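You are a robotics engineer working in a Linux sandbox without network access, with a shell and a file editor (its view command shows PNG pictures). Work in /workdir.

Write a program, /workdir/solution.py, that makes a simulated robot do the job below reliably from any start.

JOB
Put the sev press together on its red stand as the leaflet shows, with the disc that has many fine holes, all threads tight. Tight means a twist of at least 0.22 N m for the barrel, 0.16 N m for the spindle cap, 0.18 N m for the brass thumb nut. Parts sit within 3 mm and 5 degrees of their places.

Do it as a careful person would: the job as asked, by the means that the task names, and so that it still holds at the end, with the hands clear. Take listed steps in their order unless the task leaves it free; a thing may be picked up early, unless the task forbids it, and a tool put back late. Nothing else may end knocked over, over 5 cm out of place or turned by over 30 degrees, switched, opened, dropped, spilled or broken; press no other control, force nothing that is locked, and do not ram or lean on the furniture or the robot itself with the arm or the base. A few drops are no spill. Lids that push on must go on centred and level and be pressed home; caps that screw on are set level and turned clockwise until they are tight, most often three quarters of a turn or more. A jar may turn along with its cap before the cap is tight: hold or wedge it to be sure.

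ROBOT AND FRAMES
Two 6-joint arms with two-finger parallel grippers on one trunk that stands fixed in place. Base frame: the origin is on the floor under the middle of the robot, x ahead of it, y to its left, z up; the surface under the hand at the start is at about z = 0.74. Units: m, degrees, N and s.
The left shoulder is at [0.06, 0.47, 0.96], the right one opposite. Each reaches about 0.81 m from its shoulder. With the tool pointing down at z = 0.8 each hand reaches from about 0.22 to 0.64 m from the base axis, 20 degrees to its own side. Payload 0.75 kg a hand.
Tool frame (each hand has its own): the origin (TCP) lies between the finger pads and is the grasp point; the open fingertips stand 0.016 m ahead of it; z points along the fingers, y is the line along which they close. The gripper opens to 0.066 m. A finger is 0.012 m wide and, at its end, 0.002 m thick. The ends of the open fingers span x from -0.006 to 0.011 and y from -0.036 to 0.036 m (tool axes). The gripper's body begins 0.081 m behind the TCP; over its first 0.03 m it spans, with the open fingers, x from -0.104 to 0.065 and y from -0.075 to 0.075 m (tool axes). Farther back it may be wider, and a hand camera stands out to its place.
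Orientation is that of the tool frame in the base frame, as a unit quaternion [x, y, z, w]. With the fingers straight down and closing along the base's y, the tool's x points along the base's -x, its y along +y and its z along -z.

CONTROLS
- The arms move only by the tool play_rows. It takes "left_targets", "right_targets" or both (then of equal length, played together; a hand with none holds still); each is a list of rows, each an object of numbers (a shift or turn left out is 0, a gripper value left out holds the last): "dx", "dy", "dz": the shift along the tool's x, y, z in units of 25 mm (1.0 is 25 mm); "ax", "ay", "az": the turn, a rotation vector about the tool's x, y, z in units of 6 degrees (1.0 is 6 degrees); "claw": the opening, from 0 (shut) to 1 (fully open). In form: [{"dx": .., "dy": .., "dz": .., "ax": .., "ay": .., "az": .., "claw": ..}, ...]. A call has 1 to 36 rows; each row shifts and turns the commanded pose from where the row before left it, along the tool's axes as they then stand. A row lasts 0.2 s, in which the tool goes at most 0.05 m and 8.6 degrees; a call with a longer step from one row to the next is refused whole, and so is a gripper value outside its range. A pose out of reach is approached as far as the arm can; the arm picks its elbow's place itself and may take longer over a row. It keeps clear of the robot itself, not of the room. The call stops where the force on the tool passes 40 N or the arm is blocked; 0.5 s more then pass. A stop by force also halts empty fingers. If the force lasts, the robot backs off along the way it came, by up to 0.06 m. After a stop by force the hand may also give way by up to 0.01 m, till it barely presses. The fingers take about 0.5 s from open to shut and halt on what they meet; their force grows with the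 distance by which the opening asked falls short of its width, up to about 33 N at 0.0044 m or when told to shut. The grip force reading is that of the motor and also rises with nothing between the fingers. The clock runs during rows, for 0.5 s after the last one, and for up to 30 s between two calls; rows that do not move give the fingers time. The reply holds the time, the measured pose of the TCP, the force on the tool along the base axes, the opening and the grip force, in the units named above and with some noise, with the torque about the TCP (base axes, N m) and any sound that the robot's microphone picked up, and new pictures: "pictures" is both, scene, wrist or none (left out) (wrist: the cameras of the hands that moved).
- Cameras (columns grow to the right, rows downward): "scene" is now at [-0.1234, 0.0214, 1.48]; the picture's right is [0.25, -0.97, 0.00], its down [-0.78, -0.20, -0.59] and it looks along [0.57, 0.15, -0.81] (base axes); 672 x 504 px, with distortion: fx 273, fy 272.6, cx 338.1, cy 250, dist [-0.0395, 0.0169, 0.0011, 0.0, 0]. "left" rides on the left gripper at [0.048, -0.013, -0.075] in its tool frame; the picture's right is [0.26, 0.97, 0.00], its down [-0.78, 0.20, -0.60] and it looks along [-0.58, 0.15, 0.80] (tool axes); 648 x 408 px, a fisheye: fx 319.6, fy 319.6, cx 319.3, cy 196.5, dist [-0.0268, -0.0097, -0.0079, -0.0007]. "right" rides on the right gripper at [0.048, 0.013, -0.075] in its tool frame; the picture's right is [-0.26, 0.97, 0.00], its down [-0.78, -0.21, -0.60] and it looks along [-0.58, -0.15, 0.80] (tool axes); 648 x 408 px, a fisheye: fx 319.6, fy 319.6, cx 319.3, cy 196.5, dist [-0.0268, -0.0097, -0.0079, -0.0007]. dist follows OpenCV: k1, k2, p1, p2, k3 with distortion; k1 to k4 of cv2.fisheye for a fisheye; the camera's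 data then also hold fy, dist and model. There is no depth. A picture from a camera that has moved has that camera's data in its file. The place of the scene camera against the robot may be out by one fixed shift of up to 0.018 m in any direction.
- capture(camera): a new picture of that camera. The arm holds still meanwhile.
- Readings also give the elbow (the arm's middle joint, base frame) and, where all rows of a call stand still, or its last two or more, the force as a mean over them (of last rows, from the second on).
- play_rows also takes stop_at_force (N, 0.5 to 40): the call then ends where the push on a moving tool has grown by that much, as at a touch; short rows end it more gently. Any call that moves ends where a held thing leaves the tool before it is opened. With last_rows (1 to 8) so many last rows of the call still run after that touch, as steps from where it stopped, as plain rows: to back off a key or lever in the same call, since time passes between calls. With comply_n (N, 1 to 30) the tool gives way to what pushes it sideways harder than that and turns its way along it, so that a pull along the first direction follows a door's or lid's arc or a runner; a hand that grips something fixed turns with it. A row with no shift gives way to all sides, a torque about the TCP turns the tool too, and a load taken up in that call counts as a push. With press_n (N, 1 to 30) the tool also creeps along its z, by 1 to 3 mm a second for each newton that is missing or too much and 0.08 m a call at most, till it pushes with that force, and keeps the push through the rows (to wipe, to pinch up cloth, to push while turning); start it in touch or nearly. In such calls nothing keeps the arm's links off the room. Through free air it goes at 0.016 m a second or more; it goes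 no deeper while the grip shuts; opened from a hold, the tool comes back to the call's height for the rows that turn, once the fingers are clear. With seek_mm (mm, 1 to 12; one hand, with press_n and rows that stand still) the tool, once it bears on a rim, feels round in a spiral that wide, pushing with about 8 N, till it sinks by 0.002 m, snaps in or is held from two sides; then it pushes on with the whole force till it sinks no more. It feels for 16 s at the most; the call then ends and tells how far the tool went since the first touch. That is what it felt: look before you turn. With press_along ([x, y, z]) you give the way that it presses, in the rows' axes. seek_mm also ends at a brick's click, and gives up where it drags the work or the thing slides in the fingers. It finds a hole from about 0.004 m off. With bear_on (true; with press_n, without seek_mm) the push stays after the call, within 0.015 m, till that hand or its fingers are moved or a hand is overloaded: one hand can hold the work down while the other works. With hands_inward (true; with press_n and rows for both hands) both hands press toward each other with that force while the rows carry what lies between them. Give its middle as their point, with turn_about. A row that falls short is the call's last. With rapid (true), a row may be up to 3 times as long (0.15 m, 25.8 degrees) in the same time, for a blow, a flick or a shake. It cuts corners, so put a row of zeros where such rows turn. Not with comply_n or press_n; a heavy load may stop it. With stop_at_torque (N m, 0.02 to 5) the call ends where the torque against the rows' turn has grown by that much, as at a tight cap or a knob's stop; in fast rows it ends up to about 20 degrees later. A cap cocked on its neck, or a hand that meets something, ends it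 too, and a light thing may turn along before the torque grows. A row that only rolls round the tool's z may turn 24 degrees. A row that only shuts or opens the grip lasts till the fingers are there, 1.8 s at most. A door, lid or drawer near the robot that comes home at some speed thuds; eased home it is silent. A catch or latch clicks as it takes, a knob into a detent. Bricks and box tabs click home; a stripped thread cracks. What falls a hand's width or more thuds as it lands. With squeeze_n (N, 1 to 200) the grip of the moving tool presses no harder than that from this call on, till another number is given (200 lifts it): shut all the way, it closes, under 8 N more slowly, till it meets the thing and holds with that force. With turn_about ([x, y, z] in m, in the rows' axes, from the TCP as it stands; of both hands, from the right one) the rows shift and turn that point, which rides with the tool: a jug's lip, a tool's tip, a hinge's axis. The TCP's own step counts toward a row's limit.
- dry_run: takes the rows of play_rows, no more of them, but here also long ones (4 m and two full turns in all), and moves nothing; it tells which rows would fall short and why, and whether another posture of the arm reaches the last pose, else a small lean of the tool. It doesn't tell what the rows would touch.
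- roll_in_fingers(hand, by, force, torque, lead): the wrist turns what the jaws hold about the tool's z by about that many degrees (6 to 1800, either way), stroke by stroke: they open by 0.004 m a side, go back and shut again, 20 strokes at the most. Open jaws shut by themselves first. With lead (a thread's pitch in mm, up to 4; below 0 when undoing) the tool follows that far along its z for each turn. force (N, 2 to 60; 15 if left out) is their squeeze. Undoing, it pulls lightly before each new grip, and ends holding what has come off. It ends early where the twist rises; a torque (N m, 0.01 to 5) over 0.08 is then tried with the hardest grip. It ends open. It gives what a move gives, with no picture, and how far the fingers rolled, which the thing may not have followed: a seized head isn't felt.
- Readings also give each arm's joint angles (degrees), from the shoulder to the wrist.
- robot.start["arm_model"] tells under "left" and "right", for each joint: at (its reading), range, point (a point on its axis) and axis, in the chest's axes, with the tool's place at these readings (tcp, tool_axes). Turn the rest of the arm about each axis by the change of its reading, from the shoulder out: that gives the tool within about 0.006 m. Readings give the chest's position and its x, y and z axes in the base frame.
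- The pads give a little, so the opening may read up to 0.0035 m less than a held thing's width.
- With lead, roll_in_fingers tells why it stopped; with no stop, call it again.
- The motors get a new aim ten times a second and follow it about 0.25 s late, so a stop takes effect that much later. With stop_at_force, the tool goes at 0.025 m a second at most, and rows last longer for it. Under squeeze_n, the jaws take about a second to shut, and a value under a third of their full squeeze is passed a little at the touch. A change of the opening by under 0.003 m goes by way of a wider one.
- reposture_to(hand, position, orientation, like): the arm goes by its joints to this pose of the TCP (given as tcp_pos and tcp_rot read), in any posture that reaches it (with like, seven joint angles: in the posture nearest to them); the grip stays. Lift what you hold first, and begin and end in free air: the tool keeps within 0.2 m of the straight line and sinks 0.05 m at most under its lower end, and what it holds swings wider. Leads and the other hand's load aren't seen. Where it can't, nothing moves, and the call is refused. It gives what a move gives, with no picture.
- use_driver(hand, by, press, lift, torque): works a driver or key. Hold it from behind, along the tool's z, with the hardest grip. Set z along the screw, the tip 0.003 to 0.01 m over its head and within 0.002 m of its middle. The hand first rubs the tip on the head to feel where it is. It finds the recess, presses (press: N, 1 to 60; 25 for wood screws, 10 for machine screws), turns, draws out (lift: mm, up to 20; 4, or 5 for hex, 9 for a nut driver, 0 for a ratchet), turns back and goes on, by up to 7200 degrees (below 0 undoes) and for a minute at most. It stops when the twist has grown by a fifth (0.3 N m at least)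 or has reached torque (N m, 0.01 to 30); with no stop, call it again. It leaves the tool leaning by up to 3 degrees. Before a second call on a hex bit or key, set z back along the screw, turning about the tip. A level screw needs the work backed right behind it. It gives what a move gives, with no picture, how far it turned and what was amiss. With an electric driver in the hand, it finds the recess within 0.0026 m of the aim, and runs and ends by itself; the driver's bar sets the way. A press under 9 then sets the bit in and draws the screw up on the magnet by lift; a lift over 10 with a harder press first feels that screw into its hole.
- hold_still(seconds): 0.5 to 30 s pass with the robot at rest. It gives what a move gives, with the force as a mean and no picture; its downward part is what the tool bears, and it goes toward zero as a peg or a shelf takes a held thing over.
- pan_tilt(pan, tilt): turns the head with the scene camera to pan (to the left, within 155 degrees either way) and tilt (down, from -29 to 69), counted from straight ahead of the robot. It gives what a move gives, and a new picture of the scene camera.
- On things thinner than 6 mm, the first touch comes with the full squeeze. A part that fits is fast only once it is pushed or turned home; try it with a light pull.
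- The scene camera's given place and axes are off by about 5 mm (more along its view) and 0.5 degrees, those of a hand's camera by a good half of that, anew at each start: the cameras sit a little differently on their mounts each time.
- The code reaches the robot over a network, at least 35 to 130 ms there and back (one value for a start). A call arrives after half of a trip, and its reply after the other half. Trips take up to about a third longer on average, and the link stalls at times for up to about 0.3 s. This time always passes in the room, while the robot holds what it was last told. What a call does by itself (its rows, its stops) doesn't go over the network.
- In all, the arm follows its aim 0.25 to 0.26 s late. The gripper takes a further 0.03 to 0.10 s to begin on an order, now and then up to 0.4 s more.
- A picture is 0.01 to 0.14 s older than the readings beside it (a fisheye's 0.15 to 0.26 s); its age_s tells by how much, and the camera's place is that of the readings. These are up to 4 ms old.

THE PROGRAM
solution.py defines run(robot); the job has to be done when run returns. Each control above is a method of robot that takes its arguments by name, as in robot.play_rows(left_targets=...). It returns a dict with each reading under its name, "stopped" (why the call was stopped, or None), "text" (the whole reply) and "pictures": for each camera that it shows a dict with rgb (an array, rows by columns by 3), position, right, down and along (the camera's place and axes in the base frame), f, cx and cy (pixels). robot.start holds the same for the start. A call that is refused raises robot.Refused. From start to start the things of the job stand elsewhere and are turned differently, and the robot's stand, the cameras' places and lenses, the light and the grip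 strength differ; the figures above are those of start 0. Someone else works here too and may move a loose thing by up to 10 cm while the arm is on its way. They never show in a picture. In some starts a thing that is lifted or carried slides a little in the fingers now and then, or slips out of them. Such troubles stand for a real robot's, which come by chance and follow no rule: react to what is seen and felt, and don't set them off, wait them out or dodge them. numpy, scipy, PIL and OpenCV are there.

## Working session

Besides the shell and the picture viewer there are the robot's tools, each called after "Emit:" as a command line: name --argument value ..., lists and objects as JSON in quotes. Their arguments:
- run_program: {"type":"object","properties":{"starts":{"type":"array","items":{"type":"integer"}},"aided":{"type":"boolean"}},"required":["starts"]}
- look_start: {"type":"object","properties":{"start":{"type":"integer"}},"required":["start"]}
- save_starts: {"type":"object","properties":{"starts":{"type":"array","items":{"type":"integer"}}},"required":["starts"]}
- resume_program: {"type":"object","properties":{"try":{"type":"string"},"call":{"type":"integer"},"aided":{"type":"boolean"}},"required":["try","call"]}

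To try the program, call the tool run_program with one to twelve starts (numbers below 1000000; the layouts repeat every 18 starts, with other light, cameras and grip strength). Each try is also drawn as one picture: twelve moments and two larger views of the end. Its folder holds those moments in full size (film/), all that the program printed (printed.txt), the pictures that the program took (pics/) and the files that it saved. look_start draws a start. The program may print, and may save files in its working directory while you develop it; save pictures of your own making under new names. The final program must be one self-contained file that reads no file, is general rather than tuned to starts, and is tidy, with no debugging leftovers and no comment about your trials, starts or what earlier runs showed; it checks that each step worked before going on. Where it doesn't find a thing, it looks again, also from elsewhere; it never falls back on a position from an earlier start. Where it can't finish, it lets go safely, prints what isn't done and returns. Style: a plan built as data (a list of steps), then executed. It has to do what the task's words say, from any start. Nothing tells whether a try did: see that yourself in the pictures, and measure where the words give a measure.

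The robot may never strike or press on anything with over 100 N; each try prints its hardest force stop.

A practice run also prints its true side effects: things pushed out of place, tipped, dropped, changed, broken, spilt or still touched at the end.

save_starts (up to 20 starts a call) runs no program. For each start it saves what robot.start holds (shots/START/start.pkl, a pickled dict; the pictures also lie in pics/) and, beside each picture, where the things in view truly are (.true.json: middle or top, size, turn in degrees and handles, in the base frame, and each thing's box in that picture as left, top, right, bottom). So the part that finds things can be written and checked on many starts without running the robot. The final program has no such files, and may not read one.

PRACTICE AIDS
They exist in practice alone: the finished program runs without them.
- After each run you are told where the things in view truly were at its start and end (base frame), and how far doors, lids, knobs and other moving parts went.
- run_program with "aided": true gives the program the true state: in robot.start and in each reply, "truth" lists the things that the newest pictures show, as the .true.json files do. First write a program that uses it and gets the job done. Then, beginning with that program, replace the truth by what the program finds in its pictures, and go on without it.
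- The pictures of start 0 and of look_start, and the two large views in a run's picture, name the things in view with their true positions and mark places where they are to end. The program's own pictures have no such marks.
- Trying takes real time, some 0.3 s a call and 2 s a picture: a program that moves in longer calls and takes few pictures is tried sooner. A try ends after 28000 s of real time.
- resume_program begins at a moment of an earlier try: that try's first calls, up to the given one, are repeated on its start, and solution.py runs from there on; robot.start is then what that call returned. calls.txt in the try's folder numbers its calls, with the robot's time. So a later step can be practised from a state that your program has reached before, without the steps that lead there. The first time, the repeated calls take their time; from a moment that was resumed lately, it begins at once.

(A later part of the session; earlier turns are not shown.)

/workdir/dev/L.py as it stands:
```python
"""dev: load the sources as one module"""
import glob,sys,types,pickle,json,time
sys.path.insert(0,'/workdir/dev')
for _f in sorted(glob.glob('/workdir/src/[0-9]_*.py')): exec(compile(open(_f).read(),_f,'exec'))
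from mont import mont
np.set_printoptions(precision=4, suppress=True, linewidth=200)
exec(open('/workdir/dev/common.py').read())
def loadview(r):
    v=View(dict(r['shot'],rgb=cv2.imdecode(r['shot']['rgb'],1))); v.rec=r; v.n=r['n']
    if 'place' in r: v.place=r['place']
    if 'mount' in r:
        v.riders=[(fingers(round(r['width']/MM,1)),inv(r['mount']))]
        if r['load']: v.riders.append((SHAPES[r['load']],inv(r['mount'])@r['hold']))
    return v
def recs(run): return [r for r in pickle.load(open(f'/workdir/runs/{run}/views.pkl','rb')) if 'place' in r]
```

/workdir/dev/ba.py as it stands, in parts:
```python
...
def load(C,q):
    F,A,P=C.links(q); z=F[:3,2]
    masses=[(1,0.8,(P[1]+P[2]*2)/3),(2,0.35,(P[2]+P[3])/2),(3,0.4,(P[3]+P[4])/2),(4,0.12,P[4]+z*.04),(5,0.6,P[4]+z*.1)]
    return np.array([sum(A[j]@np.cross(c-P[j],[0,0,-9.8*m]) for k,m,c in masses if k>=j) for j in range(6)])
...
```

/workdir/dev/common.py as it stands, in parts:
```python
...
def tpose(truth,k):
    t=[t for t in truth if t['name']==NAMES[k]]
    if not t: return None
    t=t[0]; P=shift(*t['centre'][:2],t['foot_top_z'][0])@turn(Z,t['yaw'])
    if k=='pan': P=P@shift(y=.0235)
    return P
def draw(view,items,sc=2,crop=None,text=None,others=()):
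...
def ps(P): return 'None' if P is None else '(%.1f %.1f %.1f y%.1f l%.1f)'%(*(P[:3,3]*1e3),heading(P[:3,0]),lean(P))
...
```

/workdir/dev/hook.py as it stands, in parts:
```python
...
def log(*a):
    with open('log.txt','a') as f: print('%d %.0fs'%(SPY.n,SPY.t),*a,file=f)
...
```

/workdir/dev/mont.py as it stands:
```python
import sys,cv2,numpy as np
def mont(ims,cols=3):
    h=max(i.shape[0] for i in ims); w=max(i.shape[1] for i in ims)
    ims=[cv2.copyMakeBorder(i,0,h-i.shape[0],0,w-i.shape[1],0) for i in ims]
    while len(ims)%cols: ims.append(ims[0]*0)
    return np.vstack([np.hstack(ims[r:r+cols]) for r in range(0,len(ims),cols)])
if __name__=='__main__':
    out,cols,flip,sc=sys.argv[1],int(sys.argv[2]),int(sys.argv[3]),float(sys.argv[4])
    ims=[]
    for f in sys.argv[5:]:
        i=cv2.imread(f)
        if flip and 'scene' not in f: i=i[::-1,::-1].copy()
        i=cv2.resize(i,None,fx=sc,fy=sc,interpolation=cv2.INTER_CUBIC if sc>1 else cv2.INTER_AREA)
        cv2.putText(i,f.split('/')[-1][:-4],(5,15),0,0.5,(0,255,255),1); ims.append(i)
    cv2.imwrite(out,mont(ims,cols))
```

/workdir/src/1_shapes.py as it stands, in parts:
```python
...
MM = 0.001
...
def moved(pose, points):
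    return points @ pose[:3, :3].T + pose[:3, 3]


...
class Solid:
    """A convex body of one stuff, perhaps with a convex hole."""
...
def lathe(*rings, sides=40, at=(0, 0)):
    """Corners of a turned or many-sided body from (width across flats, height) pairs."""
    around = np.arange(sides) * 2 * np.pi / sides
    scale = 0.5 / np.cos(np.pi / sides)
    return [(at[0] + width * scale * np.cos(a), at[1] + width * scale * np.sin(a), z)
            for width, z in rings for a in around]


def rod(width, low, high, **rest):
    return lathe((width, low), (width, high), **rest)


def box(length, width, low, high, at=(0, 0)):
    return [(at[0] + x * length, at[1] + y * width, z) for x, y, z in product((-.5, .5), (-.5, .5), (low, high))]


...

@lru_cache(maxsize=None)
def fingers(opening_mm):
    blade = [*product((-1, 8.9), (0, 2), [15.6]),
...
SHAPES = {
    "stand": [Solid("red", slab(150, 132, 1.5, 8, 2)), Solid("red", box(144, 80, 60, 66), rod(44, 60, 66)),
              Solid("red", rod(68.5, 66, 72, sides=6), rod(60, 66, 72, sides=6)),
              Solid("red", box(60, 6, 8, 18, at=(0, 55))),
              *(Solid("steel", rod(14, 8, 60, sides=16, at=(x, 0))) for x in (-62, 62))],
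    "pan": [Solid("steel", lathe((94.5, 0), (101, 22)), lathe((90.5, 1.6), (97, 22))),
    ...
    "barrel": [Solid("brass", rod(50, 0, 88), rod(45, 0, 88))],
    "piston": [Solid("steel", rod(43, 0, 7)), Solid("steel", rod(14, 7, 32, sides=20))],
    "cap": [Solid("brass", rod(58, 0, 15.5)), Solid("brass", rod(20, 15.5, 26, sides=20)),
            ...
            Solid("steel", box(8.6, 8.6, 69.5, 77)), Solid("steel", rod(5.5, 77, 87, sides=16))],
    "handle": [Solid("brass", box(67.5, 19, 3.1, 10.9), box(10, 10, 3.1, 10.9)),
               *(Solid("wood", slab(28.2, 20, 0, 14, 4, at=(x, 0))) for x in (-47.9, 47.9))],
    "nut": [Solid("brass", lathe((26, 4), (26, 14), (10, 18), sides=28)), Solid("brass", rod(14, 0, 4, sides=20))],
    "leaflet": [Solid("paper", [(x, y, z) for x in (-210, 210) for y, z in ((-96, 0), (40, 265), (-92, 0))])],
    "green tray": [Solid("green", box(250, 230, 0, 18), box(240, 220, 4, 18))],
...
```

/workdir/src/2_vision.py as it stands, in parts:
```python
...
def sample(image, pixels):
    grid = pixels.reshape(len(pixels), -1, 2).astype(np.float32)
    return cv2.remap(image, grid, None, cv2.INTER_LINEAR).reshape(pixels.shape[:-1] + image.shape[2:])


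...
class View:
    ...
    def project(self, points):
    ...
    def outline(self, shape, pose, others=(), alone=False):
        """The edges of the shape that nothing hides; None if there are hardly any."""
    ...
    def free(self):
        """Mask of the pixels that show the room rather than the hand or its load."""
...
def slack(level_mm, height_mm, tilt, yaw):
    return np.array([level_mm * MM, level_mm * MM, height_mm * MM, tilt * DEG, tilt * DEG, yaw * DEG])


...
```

```bash
cd /workdir; cat > /tmp/t.py <<'E'
exec(open('/workdir/dev/L.py').read())
C=pickle.load(open('runs/011_start18/calls.pkl','rb')); last=None
for n,k,a,o in C:
    p=tpose(o.get('truth') or [],'stand')
    if p is not None and ps(p)!=last: last=ps(p); print(n,k,o.get('time_s'),last,o.get('left_tcp_pos'),o.get('right_tcp_pos'),o.get('left_contact_force'))
print([(r['n'],r.get('tag')) for r in recs('011_start18')][-16:])
E
python3 /tmp/t.py; for s in 18 19 22 26 27 28 29 31; do echo == $s; cut -c1-200 runs/011_start$s/log.txt | grep -v MARK; done; ls runs | grep 011
```

```text
1 play_rows 4.8 (491.0 263.0 740.0 y169.0 l0.0) [0.329, 0.5597, 0.9985] [0.3464, -0.0721, 1.0223] [13.3, 3.7, 4.6]
62 play_rows 163.9 (516.0 280.0 740.0 y173.0 l0.0) [0.3103, 0.2689, 0.8316] [0.3325, -0.5621, 1.0026] [0.9, 1.1, 4.8]
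[(49, 'survey'), (51, 'survey'), (53, 'survey'), (55, 'close pan'), (57, 'close disc'), (59, 'close slit'), (61, 'close star'), (63, 'close ring'), (65, 'close barrel'), (67, 'close handle'), (69, 'close handle'), (72, 'close piston'), (74, 'close cap'), (76, 'close nut'), (78, 'close nut'), (80, None)]
== 18
34 94s stand [0.8 -2.4 -0.1 | 0.0 -0.0 -0.0]
34 94s leaflet [6.0 -2.6 0.2 | -0.3 0.2 -0.2]
34 94s green tray [12.4 -6.6 0.6 | 0.1 -0.1 90.4]
34 94s grey tray [5.5 3.3 -0.3 | 0.0 -0.0 -4.2]
34 94s left [-0.26 -0.41  0.41  1.61 -0.76 -2.13] [0.1 0.5 3.8 | -0.0 0.1 -0.2] [0.86, 0.79, 0.84, 0.8, 0.86, 0.81, 0.9, 0.88, 0.77]
34 94s right [-0.19 -0.28 -0.    0.21  0.9  -1.74] [3.9 0.6 -1.4 | -0.1 0.2 -0.1] [0.84, 0.8, 0.87, 0.8]
80 254s END cpu 127 real 1652 {'play_rows': [42.0, 217.0], 'pan_tilt': [3.0, 10.0], 'capture': [35.0, 111.0]}
== 19
39 101s stand [-4.1 -3.8 0.0 | 0.0 0.0 -0.4]
39 101s leaflet [-2.6 -1.7 -0.3 | -0.0 0.1 0.1]
39 101s green tray [-8.2 -6.4 -0.3 | -0.0 0.1 2.7]
39 101s grey tray [-12.8 6.3 0.2 | -0.0 0.0 -0.1]
39 101s left [ 1.53  0.43 -0.38 -2.67  0.    2.42] [3.3 1.9 -2.4 | 0.0 -0.1 -0.1] [0.86, 0.74, 0.82, 0.64, 0.77, 0.68, 0.72, 0.81]
39 101s right [ 1.29  0.41 -0.02 -4.54  1.04  1.43] [-1.3 2.1 -0.1 | -0.1 -0.1 0.1] [0.81, 0.81, 0.79, 0.86, 0.79, 0.66, 0.82]
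85 249s END cpu 127 real 1659 {'play_rows': [45.0, 217.0], 'pan_tilt': [3.0, 11.0], 'capture': [37.0, 137.0]}
== 22
38 144s stand [5.5 -3.2 -0.2 | 0.0 -0.0 -0.6]
38 144s leaflet [11.3 -5.0 -1.5 | -0.3 0.1 -0.5]
38 144s green tray [4.5 -7.7 -0.4 | -0.0 0.1 2.8]
38 144s grey tray [5.6 2.5 -1.0 | 0.0 0.2 -0.0]
38 144s left [-2.81 -0.62  0.15  7.83 -1.17  0.76] [-0.7 -0.3 3.4 | 0.0 0.1 -0.1] [0.82, 0.75, 0.73, 0.76, 0.79, 0.81, 0.75, 0.77]
38 144s right [-0.07 -0.15  0.16 -0.82 -0.9   2.63] [-0.3 -2.6 2.4 | -0.0 0.2 0.0] [0.83, 0.81, 0.86, 0.87, 0.82, 0.79, 0.88]
84 262s END cpu 127 real 1658 {'play_rows': [44.0, 233.0], 'pan_tilt': [3.0, 8.0], 'capture': [37.0, 109.0]}
== 26
40 108s stand [-7.4 -0.6 -0.2 | -0.0 -0.0 -0.3]
40 108s leaflet [-1.6 1.3 -0.8 | -0.1 0.1 0.7]
40 108s green tray [-8.6 -5.4 -2.6 | -0.2 0.3 0.9]
40 108s grey tray [-6.9 10.9 -0.2 | 0.0 0.1 -0.3]
40 108s left [ 0.   -0.16  0.12  0.06  2.07 -1.35] [1.5 1.3 -4.0 | -0.1 -0.1 -0.1] [0.86, 0.56, 0.86, 0.67, 0.63, 0.75, 0.82, 0.71, 0.89]
40 108s right [ 0.24 -0.25  0.59 -0.96  1.56  4.47] [-2.7 2.0 -0.4 | 0.1 -0.0 -0.2] [0.76, 0.78, 0.69, 0.77, 0.7, 0.63, 0.83]
84 260s END cpu 129 real 1668 {'play_rows': [44.0, 222.0], 'pan_tilt': [3.0, 10.0], 'capture': [37.0, 137.0]}
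== 27
38 102s stand [-3.3 1.4 -0.1 | -0.0 -0.0 0.5]
38 102s leaflet [6.0 5.1 0.6 | 0.2 -0.1 1.5]
38 102s green tray [-4.6 0.0 -1.8 | -0.1 0.3 1.0]
38 102s grey tray [0.8 10.8 -1.4 | 0.0 0.2 1.0]
38 102s left [ 0.06 -0.27  0.27 -0.77  1.05 -1.96] [3.7 3.9 -2.0 | -0.0 -0.0 0.0] [0.89, 0.77, 0.86, 0.64, 0.78, 0.77, 0.69, 0.78]
38 102s right [-0.84 -0.23 -0.1   2.31  1.99  0.04] [-0.6 -1.2 -1.6 | -0.1 0.0 0.0] [0.83, 0.8, 0.83, 0.75, 0.85, 0.88, 0.86]
84 252s END cpu 123 real 1640 {'play_rows': [44.0, 217.0], 'pan_tilt': [3.0, 10.0], 'capture': [37.0, 114.0]}
== 28
38 146s stand [3.1 -2.8 -0.2 | 0.0 -0.0 -0.4]
38 146s leaflet [9.1 -3.1 0.4 | -0.1 0.1 -0.7]
38 146s green tray [6.5 -6.4 -2.1 | -0.1 0.3 -1.6]
38 146s grey tray [1.1 4.3 -0.3 | -0.0 0.1 -1.4]
38 146s left [-1.11 -0.17 -0.03  3.75 -0.8  -0.41] [2.5 -1.8 -4.6 | -0.2 0.2 0.1] [0.89, 0.88, 0.91, 0.84, 0.83, 0.82, 0.88, 0.89, 0.88]
38 146s right [-2.33 -0.82  1.1   4.74  0.7  -2.89] [2.6 1.3 -5.4 | 0.2 -0.0 0.0] [0.81, 0.88, 0.82, 0.87, 0.83, 0.72]
84 266s END cpu 127 real 1654 {'play_rows': [44.0, 226.0], 'pan_tilt': [3.0, 8.0], 'capture': [37.0, 118.0]}
== 29
38 102s stand [-6.9 2.1 -0.1 | -0.0 -0.0 0.6]
38 102s leaflet [1.4 2.1 0.1 | -0.1 0.2 0.3]
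38 102s green tray [-7.3 -1.3 -1.6 | -0.1 0.2 -1.8]
38 102s grey tray [-7.0 5.5 -0.9 | 0.0 0.2 0.3]
38 102s left [-0.47 -0.42  0.52  0.49  2.06  0.91] [1.4 2.7 2.3 | -0.2 -0.0 0.1] [0.88, 0.83, 0.9, 0.78, 0.84, 0.77, 0.8, 0.57]
38 102s right [ 0.12 -0.11 -0.12  0.71  1.11 -0.56] [0.7 1.3 3.0 | -0.0 0.0 0.1] [0.86, 0.83, 0.84, 0.91, 0.86, 0.82, 0.84]
84 262s END cpu 128 real 1673 {'play_rows': [44.0, 208.0], 'pan_tilt': [3.0, 11.0], 'capture': [37.0, 140.0]}
== 31
40 107s stand [6.7 -1.2 -0.2 | -0.0 -0.0 -0.5]
40 107s leaflet [13.4 -1.1 -0.5 | 0.1 -0.0 0.4]
40 107s green tray [8.6 -5.3 -1.4 | -0.1 0.2 -0.4]
40 107s grey tray [5.0 10.3 -0.1 | -0.0 0.2 -0.2]
40 107s left [-0.27 -0.21  0.13  1.42 -2.14  0.36] [2.9 -0.7 0.9 | -0.1 -0.0 0.1] [0.86, 0.76, 0.78, 0.82, 0.75, 0.79, 0.81, 0.79, 0.86]
40 107s right [-0.57 -0.32 -0.31  1.41 -0.1  -3.59] [-1.0 1.9 6.2 | -0.0 0.1 -0.0] [0.85, 0.76, 0.65, 0.83, 0.8, 0.78, 0.88]
86 266s END cpu 126 real 1681 {'play_rows': [45.0, 232.0], 'pan_tilt': [3.0, 10.0], 'capture': [38.0, 148.0]}
011_start18
011_start19
011_start20
011_start22
011_start26
011_start27
011_start28
011_start29
011_start30
011_start31
011_start32
011_start35
```

```bash
cd /workdir && free -m; nproc; cat /sys/fs/cgroup/cpu.max /sys/fs/cgroup/memory.max /sys/fs/cgroup/memory.peak /sys/fs/cgroup/memory.events 2>/dev/null; env | grep -i thread; python3 -c "
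import cv2,os;print(cv2.getNumThreads(),os.cpu_count())
try:
    import threadpoolctl;print('tpc')
except Exception as e: print(e)"; ls runs/011_start20; cat runs/011_start20/printed.txt | tail -5; tail -3 runs/011_start20/calls.txt; df -h /workdir | tail -1; du -sh runs; ps aux --sort=-rss | head -5 | cut -c1-200
```

```text
               total        used        free      shared  buff/cache   available
Mem:            3984         353        3555          13         295        3630
Swap:              0           0           0
2
2 2
No module named 'threadpoolctl'
pics
printed.txt
solution.py
/dev/vda        252G  2.3G   79G   3% /
809M	runs
USER       PID %CPU %MEM    VSZ   RSS TTY      STAT START   TIME COMMAND
root         1  0.4  0.3  65660 13408 ?        S<Ll 15:21   0:39 /process_api --firecracker-init --addr 0.0.0.0:2024 --max-ws-buffer-size 32768 --block-local-connections --log-vsock-port 5002 --contro
agent    11286  0.0  0.1   7112  4232 ?        R    17:42   0:00 ps aux --sort=-rss
agent      445  0.0  0.0   6040  3460 ?        Ss   15:21   0:00 bash /dev/fd/3tail: cannot open 'runs/011_start20/calls.txt' for reading: No such file or directory
```

```bash
cd /workdir && cat > /tmp/t.py <<'E'
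import resource
m=lambda t:print(t,resource.getrusage(0).ru_maxrss//1024,'MB',round(time.process_time(),1),round(time.time()-t0,1))
import time; t0=time.time()
exec(open('/workdir/dev/L.py').read()); m('import')
R=recs('011_start18'); m('recs')
V=[loadview(r) for r in R[:20]]; m('views')
E
python3 /tmp/t.py; OPENBLAS_NUM_THREADS=1 python3 /tmp/t.py; cut -c1-100 runs/011_start18/calls.txt | sed -n '1,12p;30,44p'
```

```text
import 81 MB 0.4 0.2
recs 94 MB 0.4 0.2
views 304 MB 0.9 0.7
import 81 MB 0.2 0.2
recs 95 MB 0.3 0.2
views 304 MB 0.7 0.7
1 4.8 s play_rows
2 11.1 s play_rows
3 12.2 s pan_tilt
4 17.5 s play_rows
5 17.6 s capture
6 22.6 s play_rows
7 22.7 s capture
8 26.6 s play_rows
9 26.8 s capture
10 31.5 s play_rows
11 31.6 s capture
12 36.0 s play_rows
30 84.6 s capture
31 89.6 s play_rows
32 89.7 s capture
33 94.4 s play_rows
34 94.5 s capture
35 100.1 s play_rows
36 100.2 s capture
37 103.4 s play_rows
38 103.5 s capture
39 107.0 s play_rows
40 107.1 s capture
41 111.0 s play_rows
42 111.3 s capture
43 116.4 s play_rows
44 119.4 s play_rows
```

```bash
cd /workdir
rm -rf runs/011_start{20,30,32,35}; cat > /tmp/t.py <<'E'
exec(open('/workdir/dev/L.py').read())
ims=[]
for s,tags in ((18,['handle']),(22,['handle']),(26,['handle']),(28,['handle']),(31,['nut']),(29,['nut'])):
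    for r in recs(f'011_start{s}'):
        if r.get('tag','')[6:] in tags:
            v=loadview(r); k=r['tag'][6:]; c=v.project(tpose(r['truth'],k)[:3,3])
            im=cv2.getRectSubPix(np.clip(v.rgb,0,255).astype(np.uint8),(300,220) if k=='handle' else (120,88),tuple(map(float,c)))[::-1,::-1,::-1]
            ims.append(cv2.resize(im,(400,293),interpolation=cv2.INTER_CUBIC))
cv2.imwrite('pics/a.png',mont(ims,4))
E
export OPENBLAS_NUM_THREADS=1; python3 /tmp/t.py
```

```text
(no output)
```

View /workdir/pics/a.png

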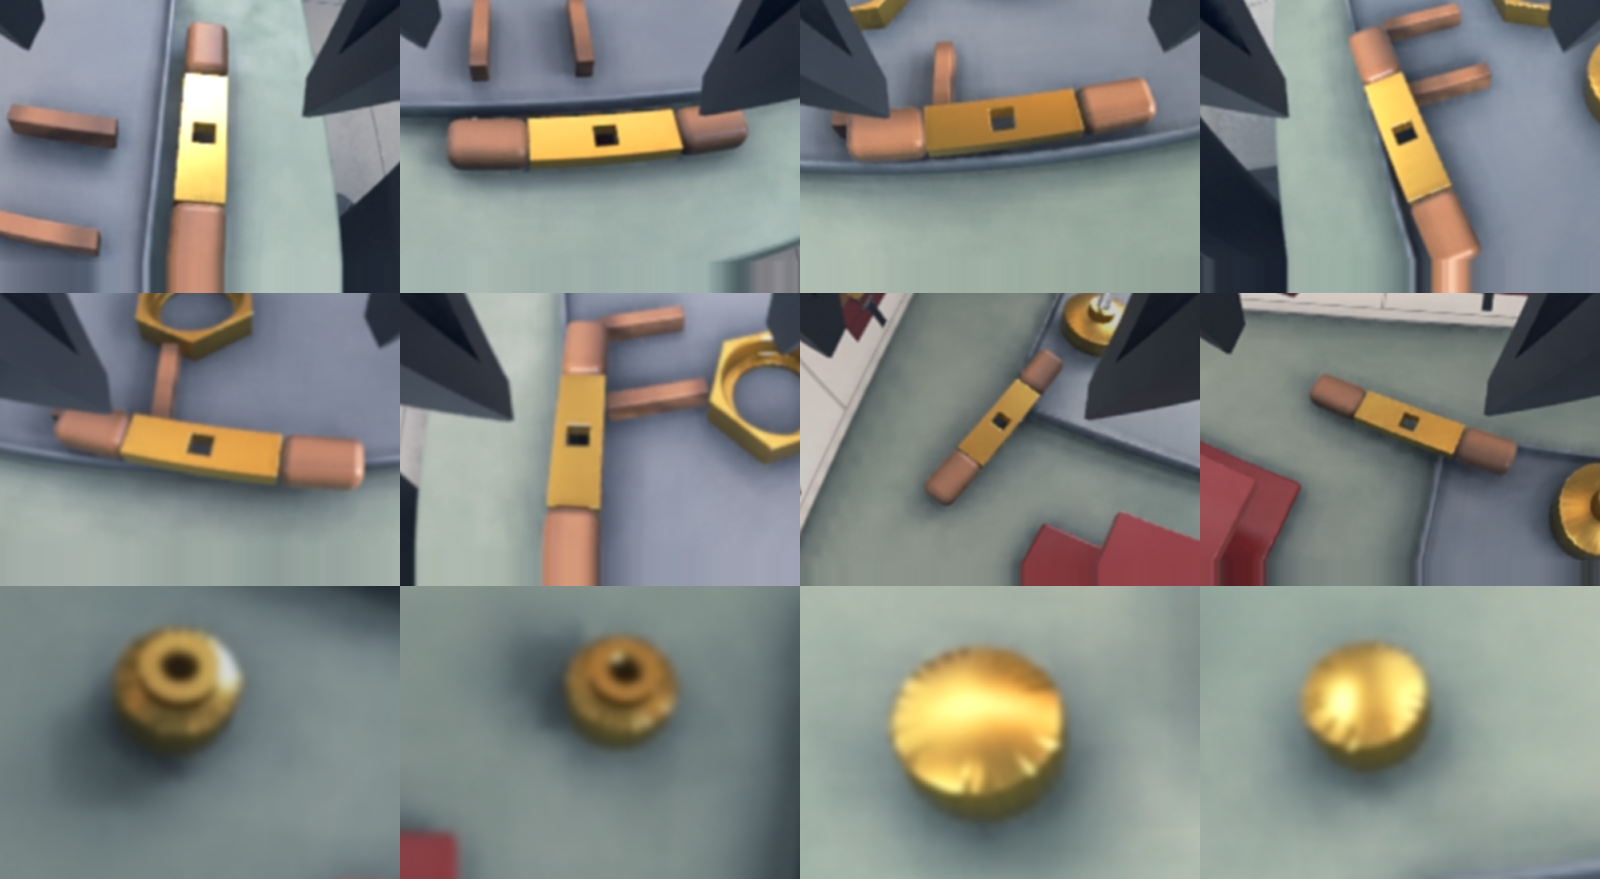

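```bash
cd /workdir && cat dev/dims.py; cat > /tmp/t.py <<'E'
exec(open('/workdir/dev/L.py').read())
ims=[]
for s in (18,27,31):
    for r in recs(f'011_start{s}'):
        k=r.get('tag','')[6:]
        if k in ('cap','piston','barrel','disc','slit','star'):
            v=loadview(r); h={'cap':.05,'barrel':.05,'piston':.015}.get(k,0); c=v.project(tpose(r['truth'],k)[:3,3]+h*Z); w=200 if h>.02 else 130
            im=cv2.getRectSubPix(np.clip(v.rgb,0,255).astype(np.uint8),(w,w),tuple(map(float,c)))[::-1,::-1,::-1]
            ims.append(cv2.resize(im,(260,260),interpolation=cv2.INTER_CUBIC))
cv2.imwrite('pics/a.png',mont(ims,6))
E
export OPENBLAS_NUM_THREADS=1; python3 /tmp/t.py
```

```text
from v0 import *
def allpts(S): return np.vstack([b.points for so in S for b in (so,so.hole) if b])
def fitdims(model,D,views,free=None,reaches=(5,4,3,3,2,2),sigd=2.0,wf=None,verbose=True):
    """views: list of dict(pic,T,oth,sig,T0) ; pose delta in object frame"""
    free=list(D) if free is None else free
    for reach in reaches:
        S=model(D); P0=allpts(S); dP=[(allpts(model({**D,k:D[k]+0.01}))-P0)/0.01 for k in free]
        H=np.eye(len(free))/sigd**2; g=np.zeros(len(free)); keep=[]; rs=[]
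        for v in views:
            pic,T=v['pic'],v['T']; o=match(pic,outline(pic,S,T,v['oth']),reach); v['o']=o
            f=lambda T,X:((pic.pixels(moved(T,X))-o['at'])*o['N']).sum(1)
            r=f(T,o['X']); i,j,u=o['ids'].T; i=i.astype(int); j=j.astype(int); u=u[:,None]
            Jp=np.stack([(f(T@nudge(e*1e-6),o['X'])-r)/1e-6 for e in np.eye(6)],1)
            Jd=np.stack([(f(T,o['X']+(d[i]*(1-u)+d[j]*u)*0.01)-r)/0.01 for d in dP],1)
            w=o['w']/(1+(r/max(1,reach/3))**2)**2
            if wf: w=w*wf(o)
            E=inv(v.get('T0',T))@T; x=np.r_[E[:3,3],Rotation.from_matrix(E[:3,:3]).as_rotvec()]
            A=Jp.T@(Jp*w[:,None])+np.diag(1/v['sig']**2); B=Jp.T@(Jd*w[:,None]); a=Jp.T@(w*r)+x/v['sig']**2
            H+=Jd.T@(Jd*w[:,None])-B.T@np.linalg.solve(A,B); g+=Jd.T@(w*r)-B.T@np.linalg.solve(A,a); keep.append((A,B,a)); rs.append(np.sqrt((w*r*r).sum()/w.sum()))
        dd=-np.linalg.solve(H,g)
        for k,d in zip(free,dd): D[k]+=d
        for v,(A,B,a) in zip(views,keep): v['T']=v['T']@nudge(-np.linalg.solve(A,a+B@dd)); v['H']=A
    if verbose: print('rms',np.mean(rs).round(3),{k:round(float(D[k]),2) for k in free})
    return D
```

View /workdir/pics/a.png

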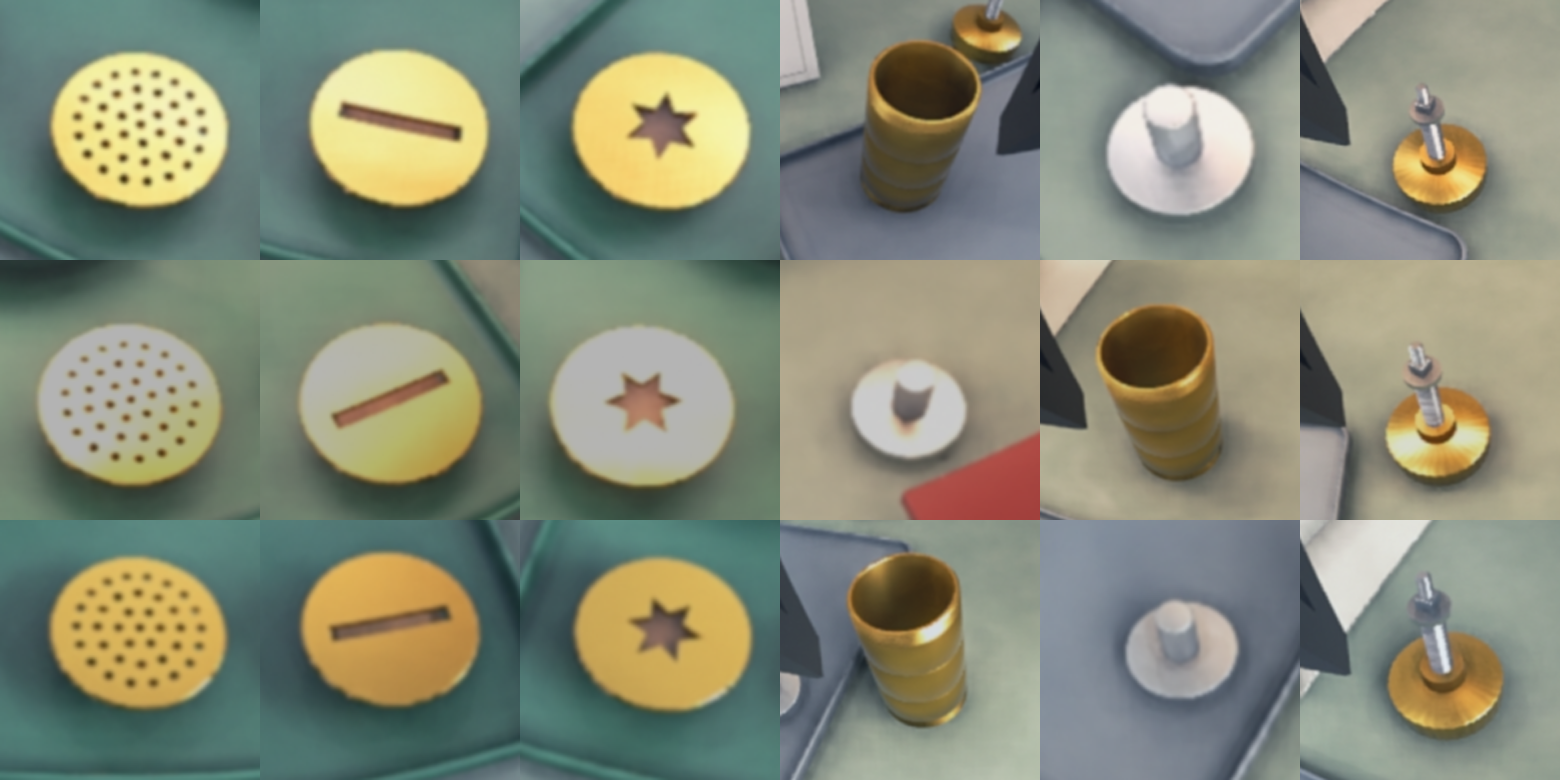

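```bash
cd /workdir && cat > /tmp/t.py <<'E'
exec(open('/workdir/dev/L.py').read())
for run in [f'011_start{s}' for s in (18,19,22,26,27,28,29,31)]+[f'006_start{s}' for s in (5,7,16)]:
    R=recs(run)
    for side in ('left','right'):
        F=[];T=[];M=[];L=[]
        for r in [r for r in R if r['side']==side][1:12]:
            v=loadview(r); rgb=cv2.imdecode(r['shot']['rgb'],1).astype(np.float32)
            m=cv2.erode(((v.free()==0)&(v.valid>0)).astype(np.uint8),np.ones((15,15)))>0; m[:200]=0
            c=np.log(rgb[m].mean(0)+.5); F.append([c[0]-c[1],c[1]-c[2]]); L.append(np.percentile(rgb,85))
            c=np.log(v.rgb[v.free()>0]+12); M.append([np.median(c[:,0]-c[:,1]),np.median(c[:,1]-c[:,2])])
        print(run[4:],side,'finger',np.mean(F,0).round(2),np.std(F,0).round(2),'median',np.median(M,0).round(2),np.std(M,0).round(2),'p85',np.min(L),np.max(L))
E
export OPENBLAS_NUM_THREADS=1; python3 /tmp/t.py
```

```text
start18 left finger [-0.09 -0.14] [0.02 0.02] median [-0.02  0.01] [0.04 0.01] p85 165.0 217.0
start18 right finger [-0.07 -0.11] [0.02 0.01] median [-0.    0.05] [0.02 0.03] p85 166.0 229.0
start19 left finger [-0.14 -0.18] [0.03 0.02] median [-0.08 -0.  ] [0.05 0.02] p85 146.0 232.0
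start19 right finger [-0.07 -0.17] [0.02 0.02] median [ 0.02 -0.02] [0.03 0.02] p85 166.0 230.0
start22 left finger [-0.11 -0.13] [0.03 0.03] median [-0.01  0.01] [0.05 0.02] p85 138.0 233.0
start22 right finger [-0.08 -0.11] [0.02 0.02] median [0.01 0.01] [0.03 0.02] p85 157.0 249.0
start26 left finger [-0.11 -0.16] [0.02 0.02] median [-0.05 -0.  ] [0.03 0.02] p85 141.0 226.0
start26 right finger [-0.07 -0.14] [0.01 0.01] median [ 0. -0.] [0.03 0.02] p85 176.0 248.0
start27 left finger [-0.03 -0.07] [0.02 0.02] median [0.04 0.09] [0.02 0.02] p85 172.0 254.0
start27 right finger [-0.05 -0.07] [0.02 0.02] median [0.02 0.04] [0.01 0.04] p85 192.0 233.0
start28 left finger [-0.11 -0.14] [0.02 0.02] median [-0.06  0.03] [0.05 0.01] p85 161.0 196.0
start28 right finger [-0.09 -0.13] [0.02 0.01] median [0.   0.01] [0.04 0.03] p85 156.0 226.0
start29 left finger [-0.18 -0.18] [0.03 0.01] median [-0.06  0.01] [0.05 0.02] p85 159.0 222.0
start29 right finger [-0.1  -0.13] [0.02 0.01] median [0.   0.04] [0.01 0.02] p85 150.0 187.0
start31 left finger [-0.13 -0.17] [0.03 0.03] median [-0.07 -0.02] [0.03 0.03] p85 162.0 215.0
start31 right finger [-0.11 -0.14] [0.03 0.03] median [-0.03 -0.01] [0.02 0.03] p85 180.0 248.0
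start5 left finger [-0.06 -0.12] [0.03 0.04] median [-0.    0.02] [0.02 0.03] p85 156.0 248.0
start5 right finger [-0.   -0.08] [0.02 0.02] median [0.04 0.03] [0.01 0.04] p85 167.0 213.0
start7 left finger [-0.08 -0.15] [0.02 0.02] median [-0.01 -0.  ] [0.05 0.01] p85 135.0 197.0
start7 right finger [-0.07 -0.15] [0.02 0.01] median [0.03 0.01] [0.03 0.04] p85 166.0 200.0
start16 left finger [-0.04 -0.07] [0.02 0.02] median [0.01 0.06] [0.01 0.02] p85 190.0 250.0
start16 right finger [-0.05 -0.08] [0.02 0.03] median [0.   0.03] [0.   0.04] p85 212.0 254.0
```

View /workdir/pics/a.png

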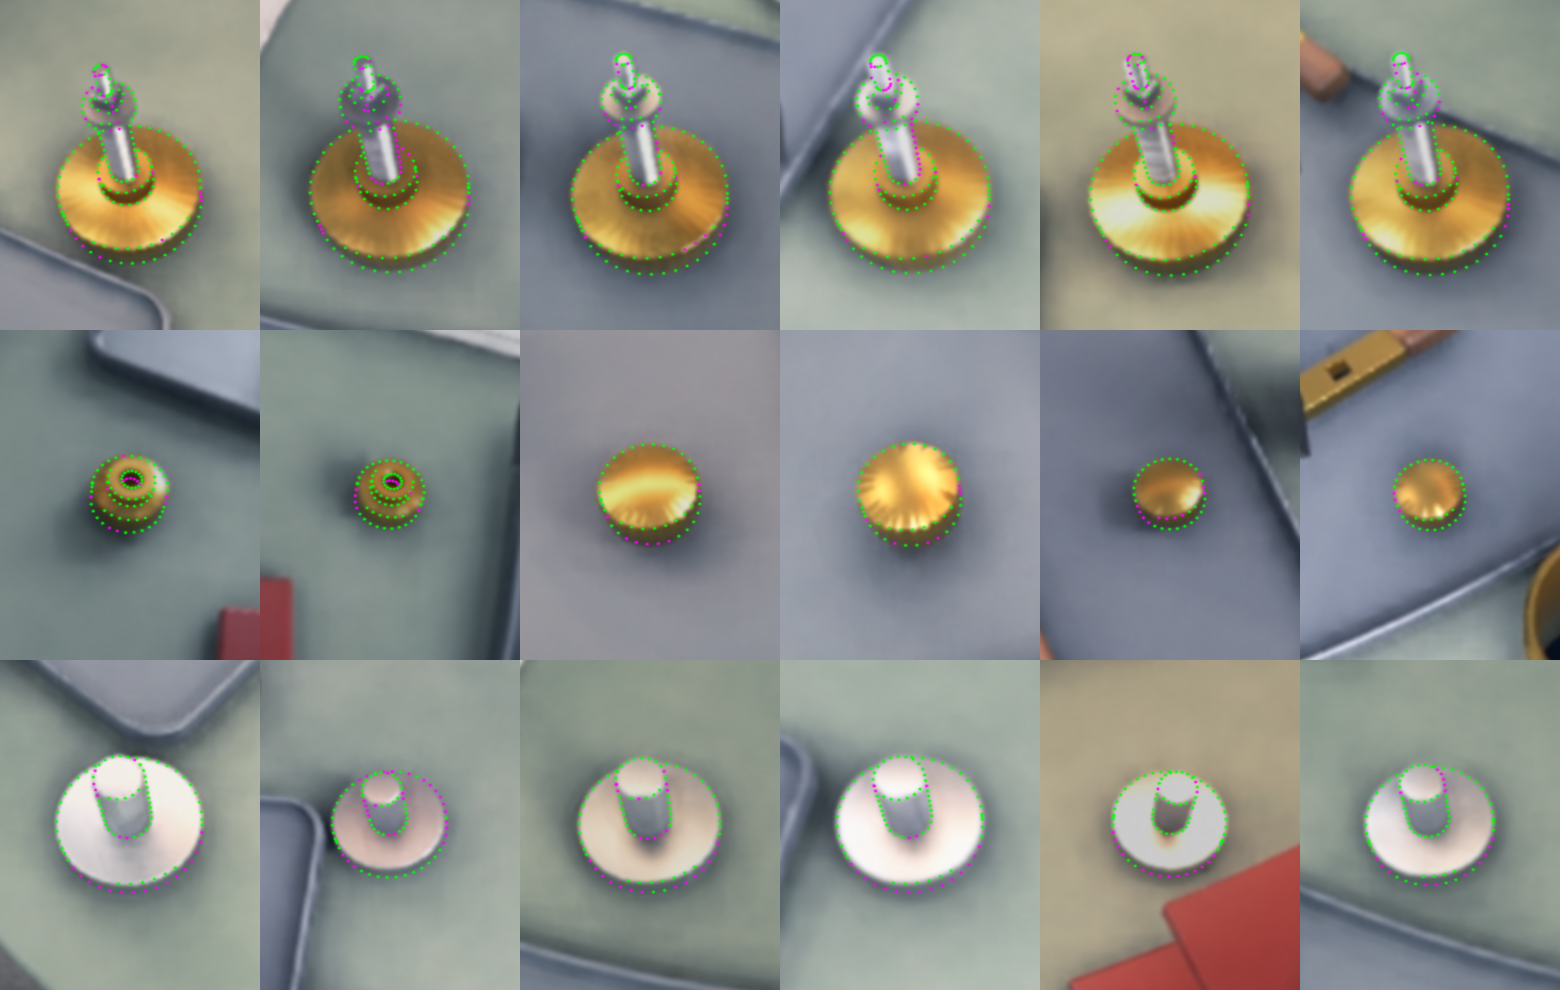

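```bash
cd /workdir && python3 - <<'E'
s=open('src/1_shapes.py').read()
a=s.index('    "piston": ['); b=s.index('    "handle": [')
s=s[:a]+'''    "piston": [Solid("steel", rod(43, 0, 7)), Solid("steel", rod(14, 7, 31, sides=20))],
    "cap": [Solid("brass", lathe((58, 0), (58, 15), (21, 16.6))), Solid("brass", rod(21, 16.6, 27, sides=20)),
            Solid("steel", rod(11, 27, 66.5, sides=16)), Solid("steel", rod(17.8, 66.5, 70, sides=20)),
            Solid("steel", box(8.4, 8.4, 70, 77)), Solid("steel", rod(5, 77, 87, sides=16))],
'''+s[b:]
a=s.index('    "nut": ['); b=s.index('    "leaflet": [')
s=s[:a]+'''    "nut": [Solid("brass", lathe((26, 5), (26, 14), (10, 18), sides=28)),
            Solid("brass", rod(15.4, 0, 5, sides=20), rod(6.6, 0, 5, sides=16))],
'''+s[b:]
s=s.replace('''@lru_cache(maxsize=None)
def fingers''','''def dish(length, width, *rings):
    """Corners of a box with rounded upright edges; the rings are those of its four corners."""
    return [corner for x, y in product((-.5, .5), repeat=2)
            for corner in lathe(*rings, sides=16, at=(x * length, y * width))]


@lru_cache(maxsize=None)
def fingers''')
open('src/1_shapes.py','w').write(s)
E
cat > /tmp/t.py <<'E'
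exec(open('/workdir/dev/dims2.py').read())
ims=[]
for k,stuff,h in (('grey tray','grey',16),('green tray','green',18)):
    m=lambda d:[Solid(stuff,dish(d['L'],d['W'],(d['b'],0),(d['t'],h)),dish(d['L'],d['W'],(d['bi'],4),(d['ti'],h)))]
    d=dict(L=220,W=200,b=22,t=30,bi=16,ti=25); SHAPES[k]=m(d)
    D=data(k,['survey'],runs=RUNS[::2],lee=slack(8,1,.2,2)); D=sorted(D,key=lambda e:-e[0].outline(SHAPES[k],e[1]).weights.sum())[:8]
    tune(m,d,D,(2,1)); ims+=[draw(e[0],[(m(d),e[1])],1.2) for e in D[:2]]
    print([t for t in recs(RUNS[0])[3]['truth'] if t['name']==k])
cv2.imwrite('pics/a.png',mont(ims,2))
E
export OPENBLAS_NUM_THREADS=1; time python3 /tmp/t.py
```

```text
0.656 {'L': 220, 'W': 200, 'b': 20, 't': 30, 'bi': 16, 'ti': 25} [0.8  0.81 0.74 0.74 0.75 0.82 0.79 0.74]
[{'name': 'grey tray', 'centre': [0.439, 0.025, 0.748], 'size': [0.25, 0.23, 0.016], 'yaw': -90.0, 'tilt': 0, 'foot_top_z': [0.74, 0.756]}]
0.532 {'L': 220, 'W': 200, 'b': 22, 't': 30, 'bi': 21, 'ti': 27} [0.45 0.42 0.81 0.63 0.83 0.46 0.76 0.56]
[{'name': 'green tray', 'centre': [0.463, 0.519, 0.749], 'size': [0.25, 0.23, 0.018], 'yaw': -94.0, 'tilt': 0, 'foot_top_z': [0.74, 0.758]}]
real	0m9.015s
user	0m8.829s
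sys	0m0.184s
```

View /workdir/pics/a.png

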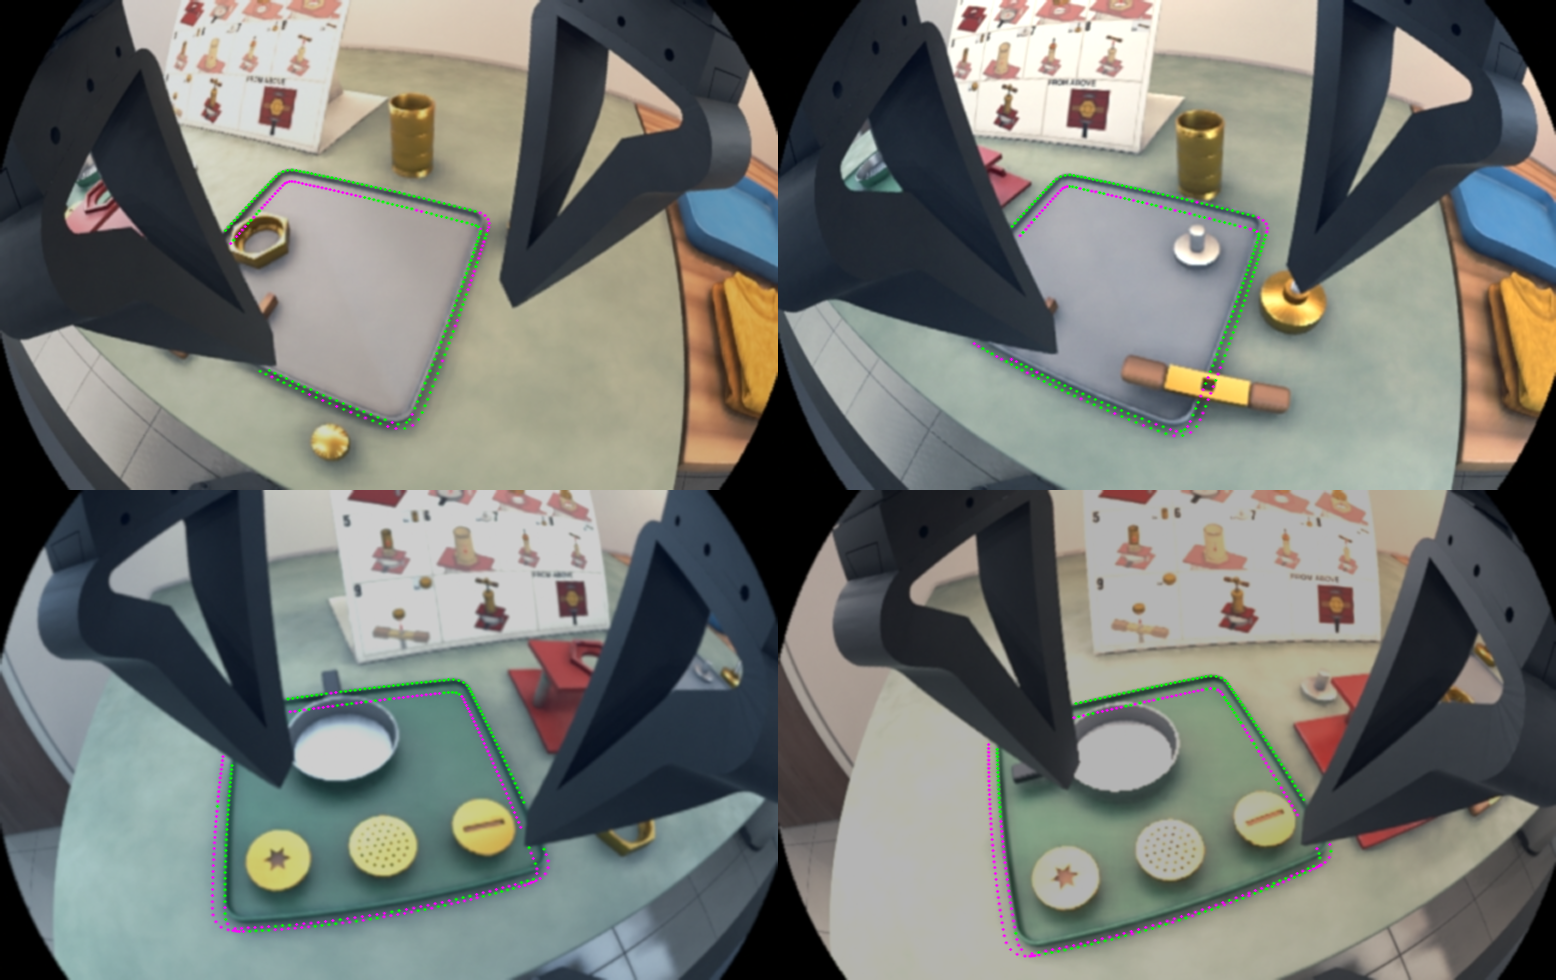

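```bash
cd /workdir && cat > /tmp/t.py <<'E'
exec(open('/workdir/dev/dims2.py').read())
ims=[]
for run in RUNS[:8:3]:
    E,R=stand_err(run)
    for k,h in (('green tray',18),('grey tray',16)):
        P=E@tpose(R[3]['truth'],k); n=0
        for r in R:
            if r['side']=='scene' or r.get('tag')!='survey': continue
            v=loadview(r); g=np.dstack(np.meshgrid(np.linspace(-.15,.15,376),np.linspace(.15,-.15,376))+(np.full((376,376),h*MM),))
            px=v.project(moved(P,g))
            if norm(px[188,188]-(320,150))>110 or n>1: continue
            n+=1; im=np.clip(sample(v.rgb,px),0,255).astype(np.uint8)[:,:,::-1].copy()
            for x in np.linspace(-125,125,11):
                for y in (-115,115): cv2.circle(im,(round(187.5+x*1.25),round(187.5-y*1.25)),1,(0,0,255),-1)
            for y in np.linspace(-115,115,11):
                for x in (-125,125): cv2.circle(im,(round(187.5+x*1.25),round(187.5-y*1.25)),1,(0,0,255),-1)
            ims.append(im)
cv2.imwrite('pics/a.png',mont(ims[:8],4))
E
export OPENBLAS_NUM_THREADS=1; time python3 /tmp/t.py
```

```text
real	0m1.093s
user	0m1.016s
sys	0m0.076s
```

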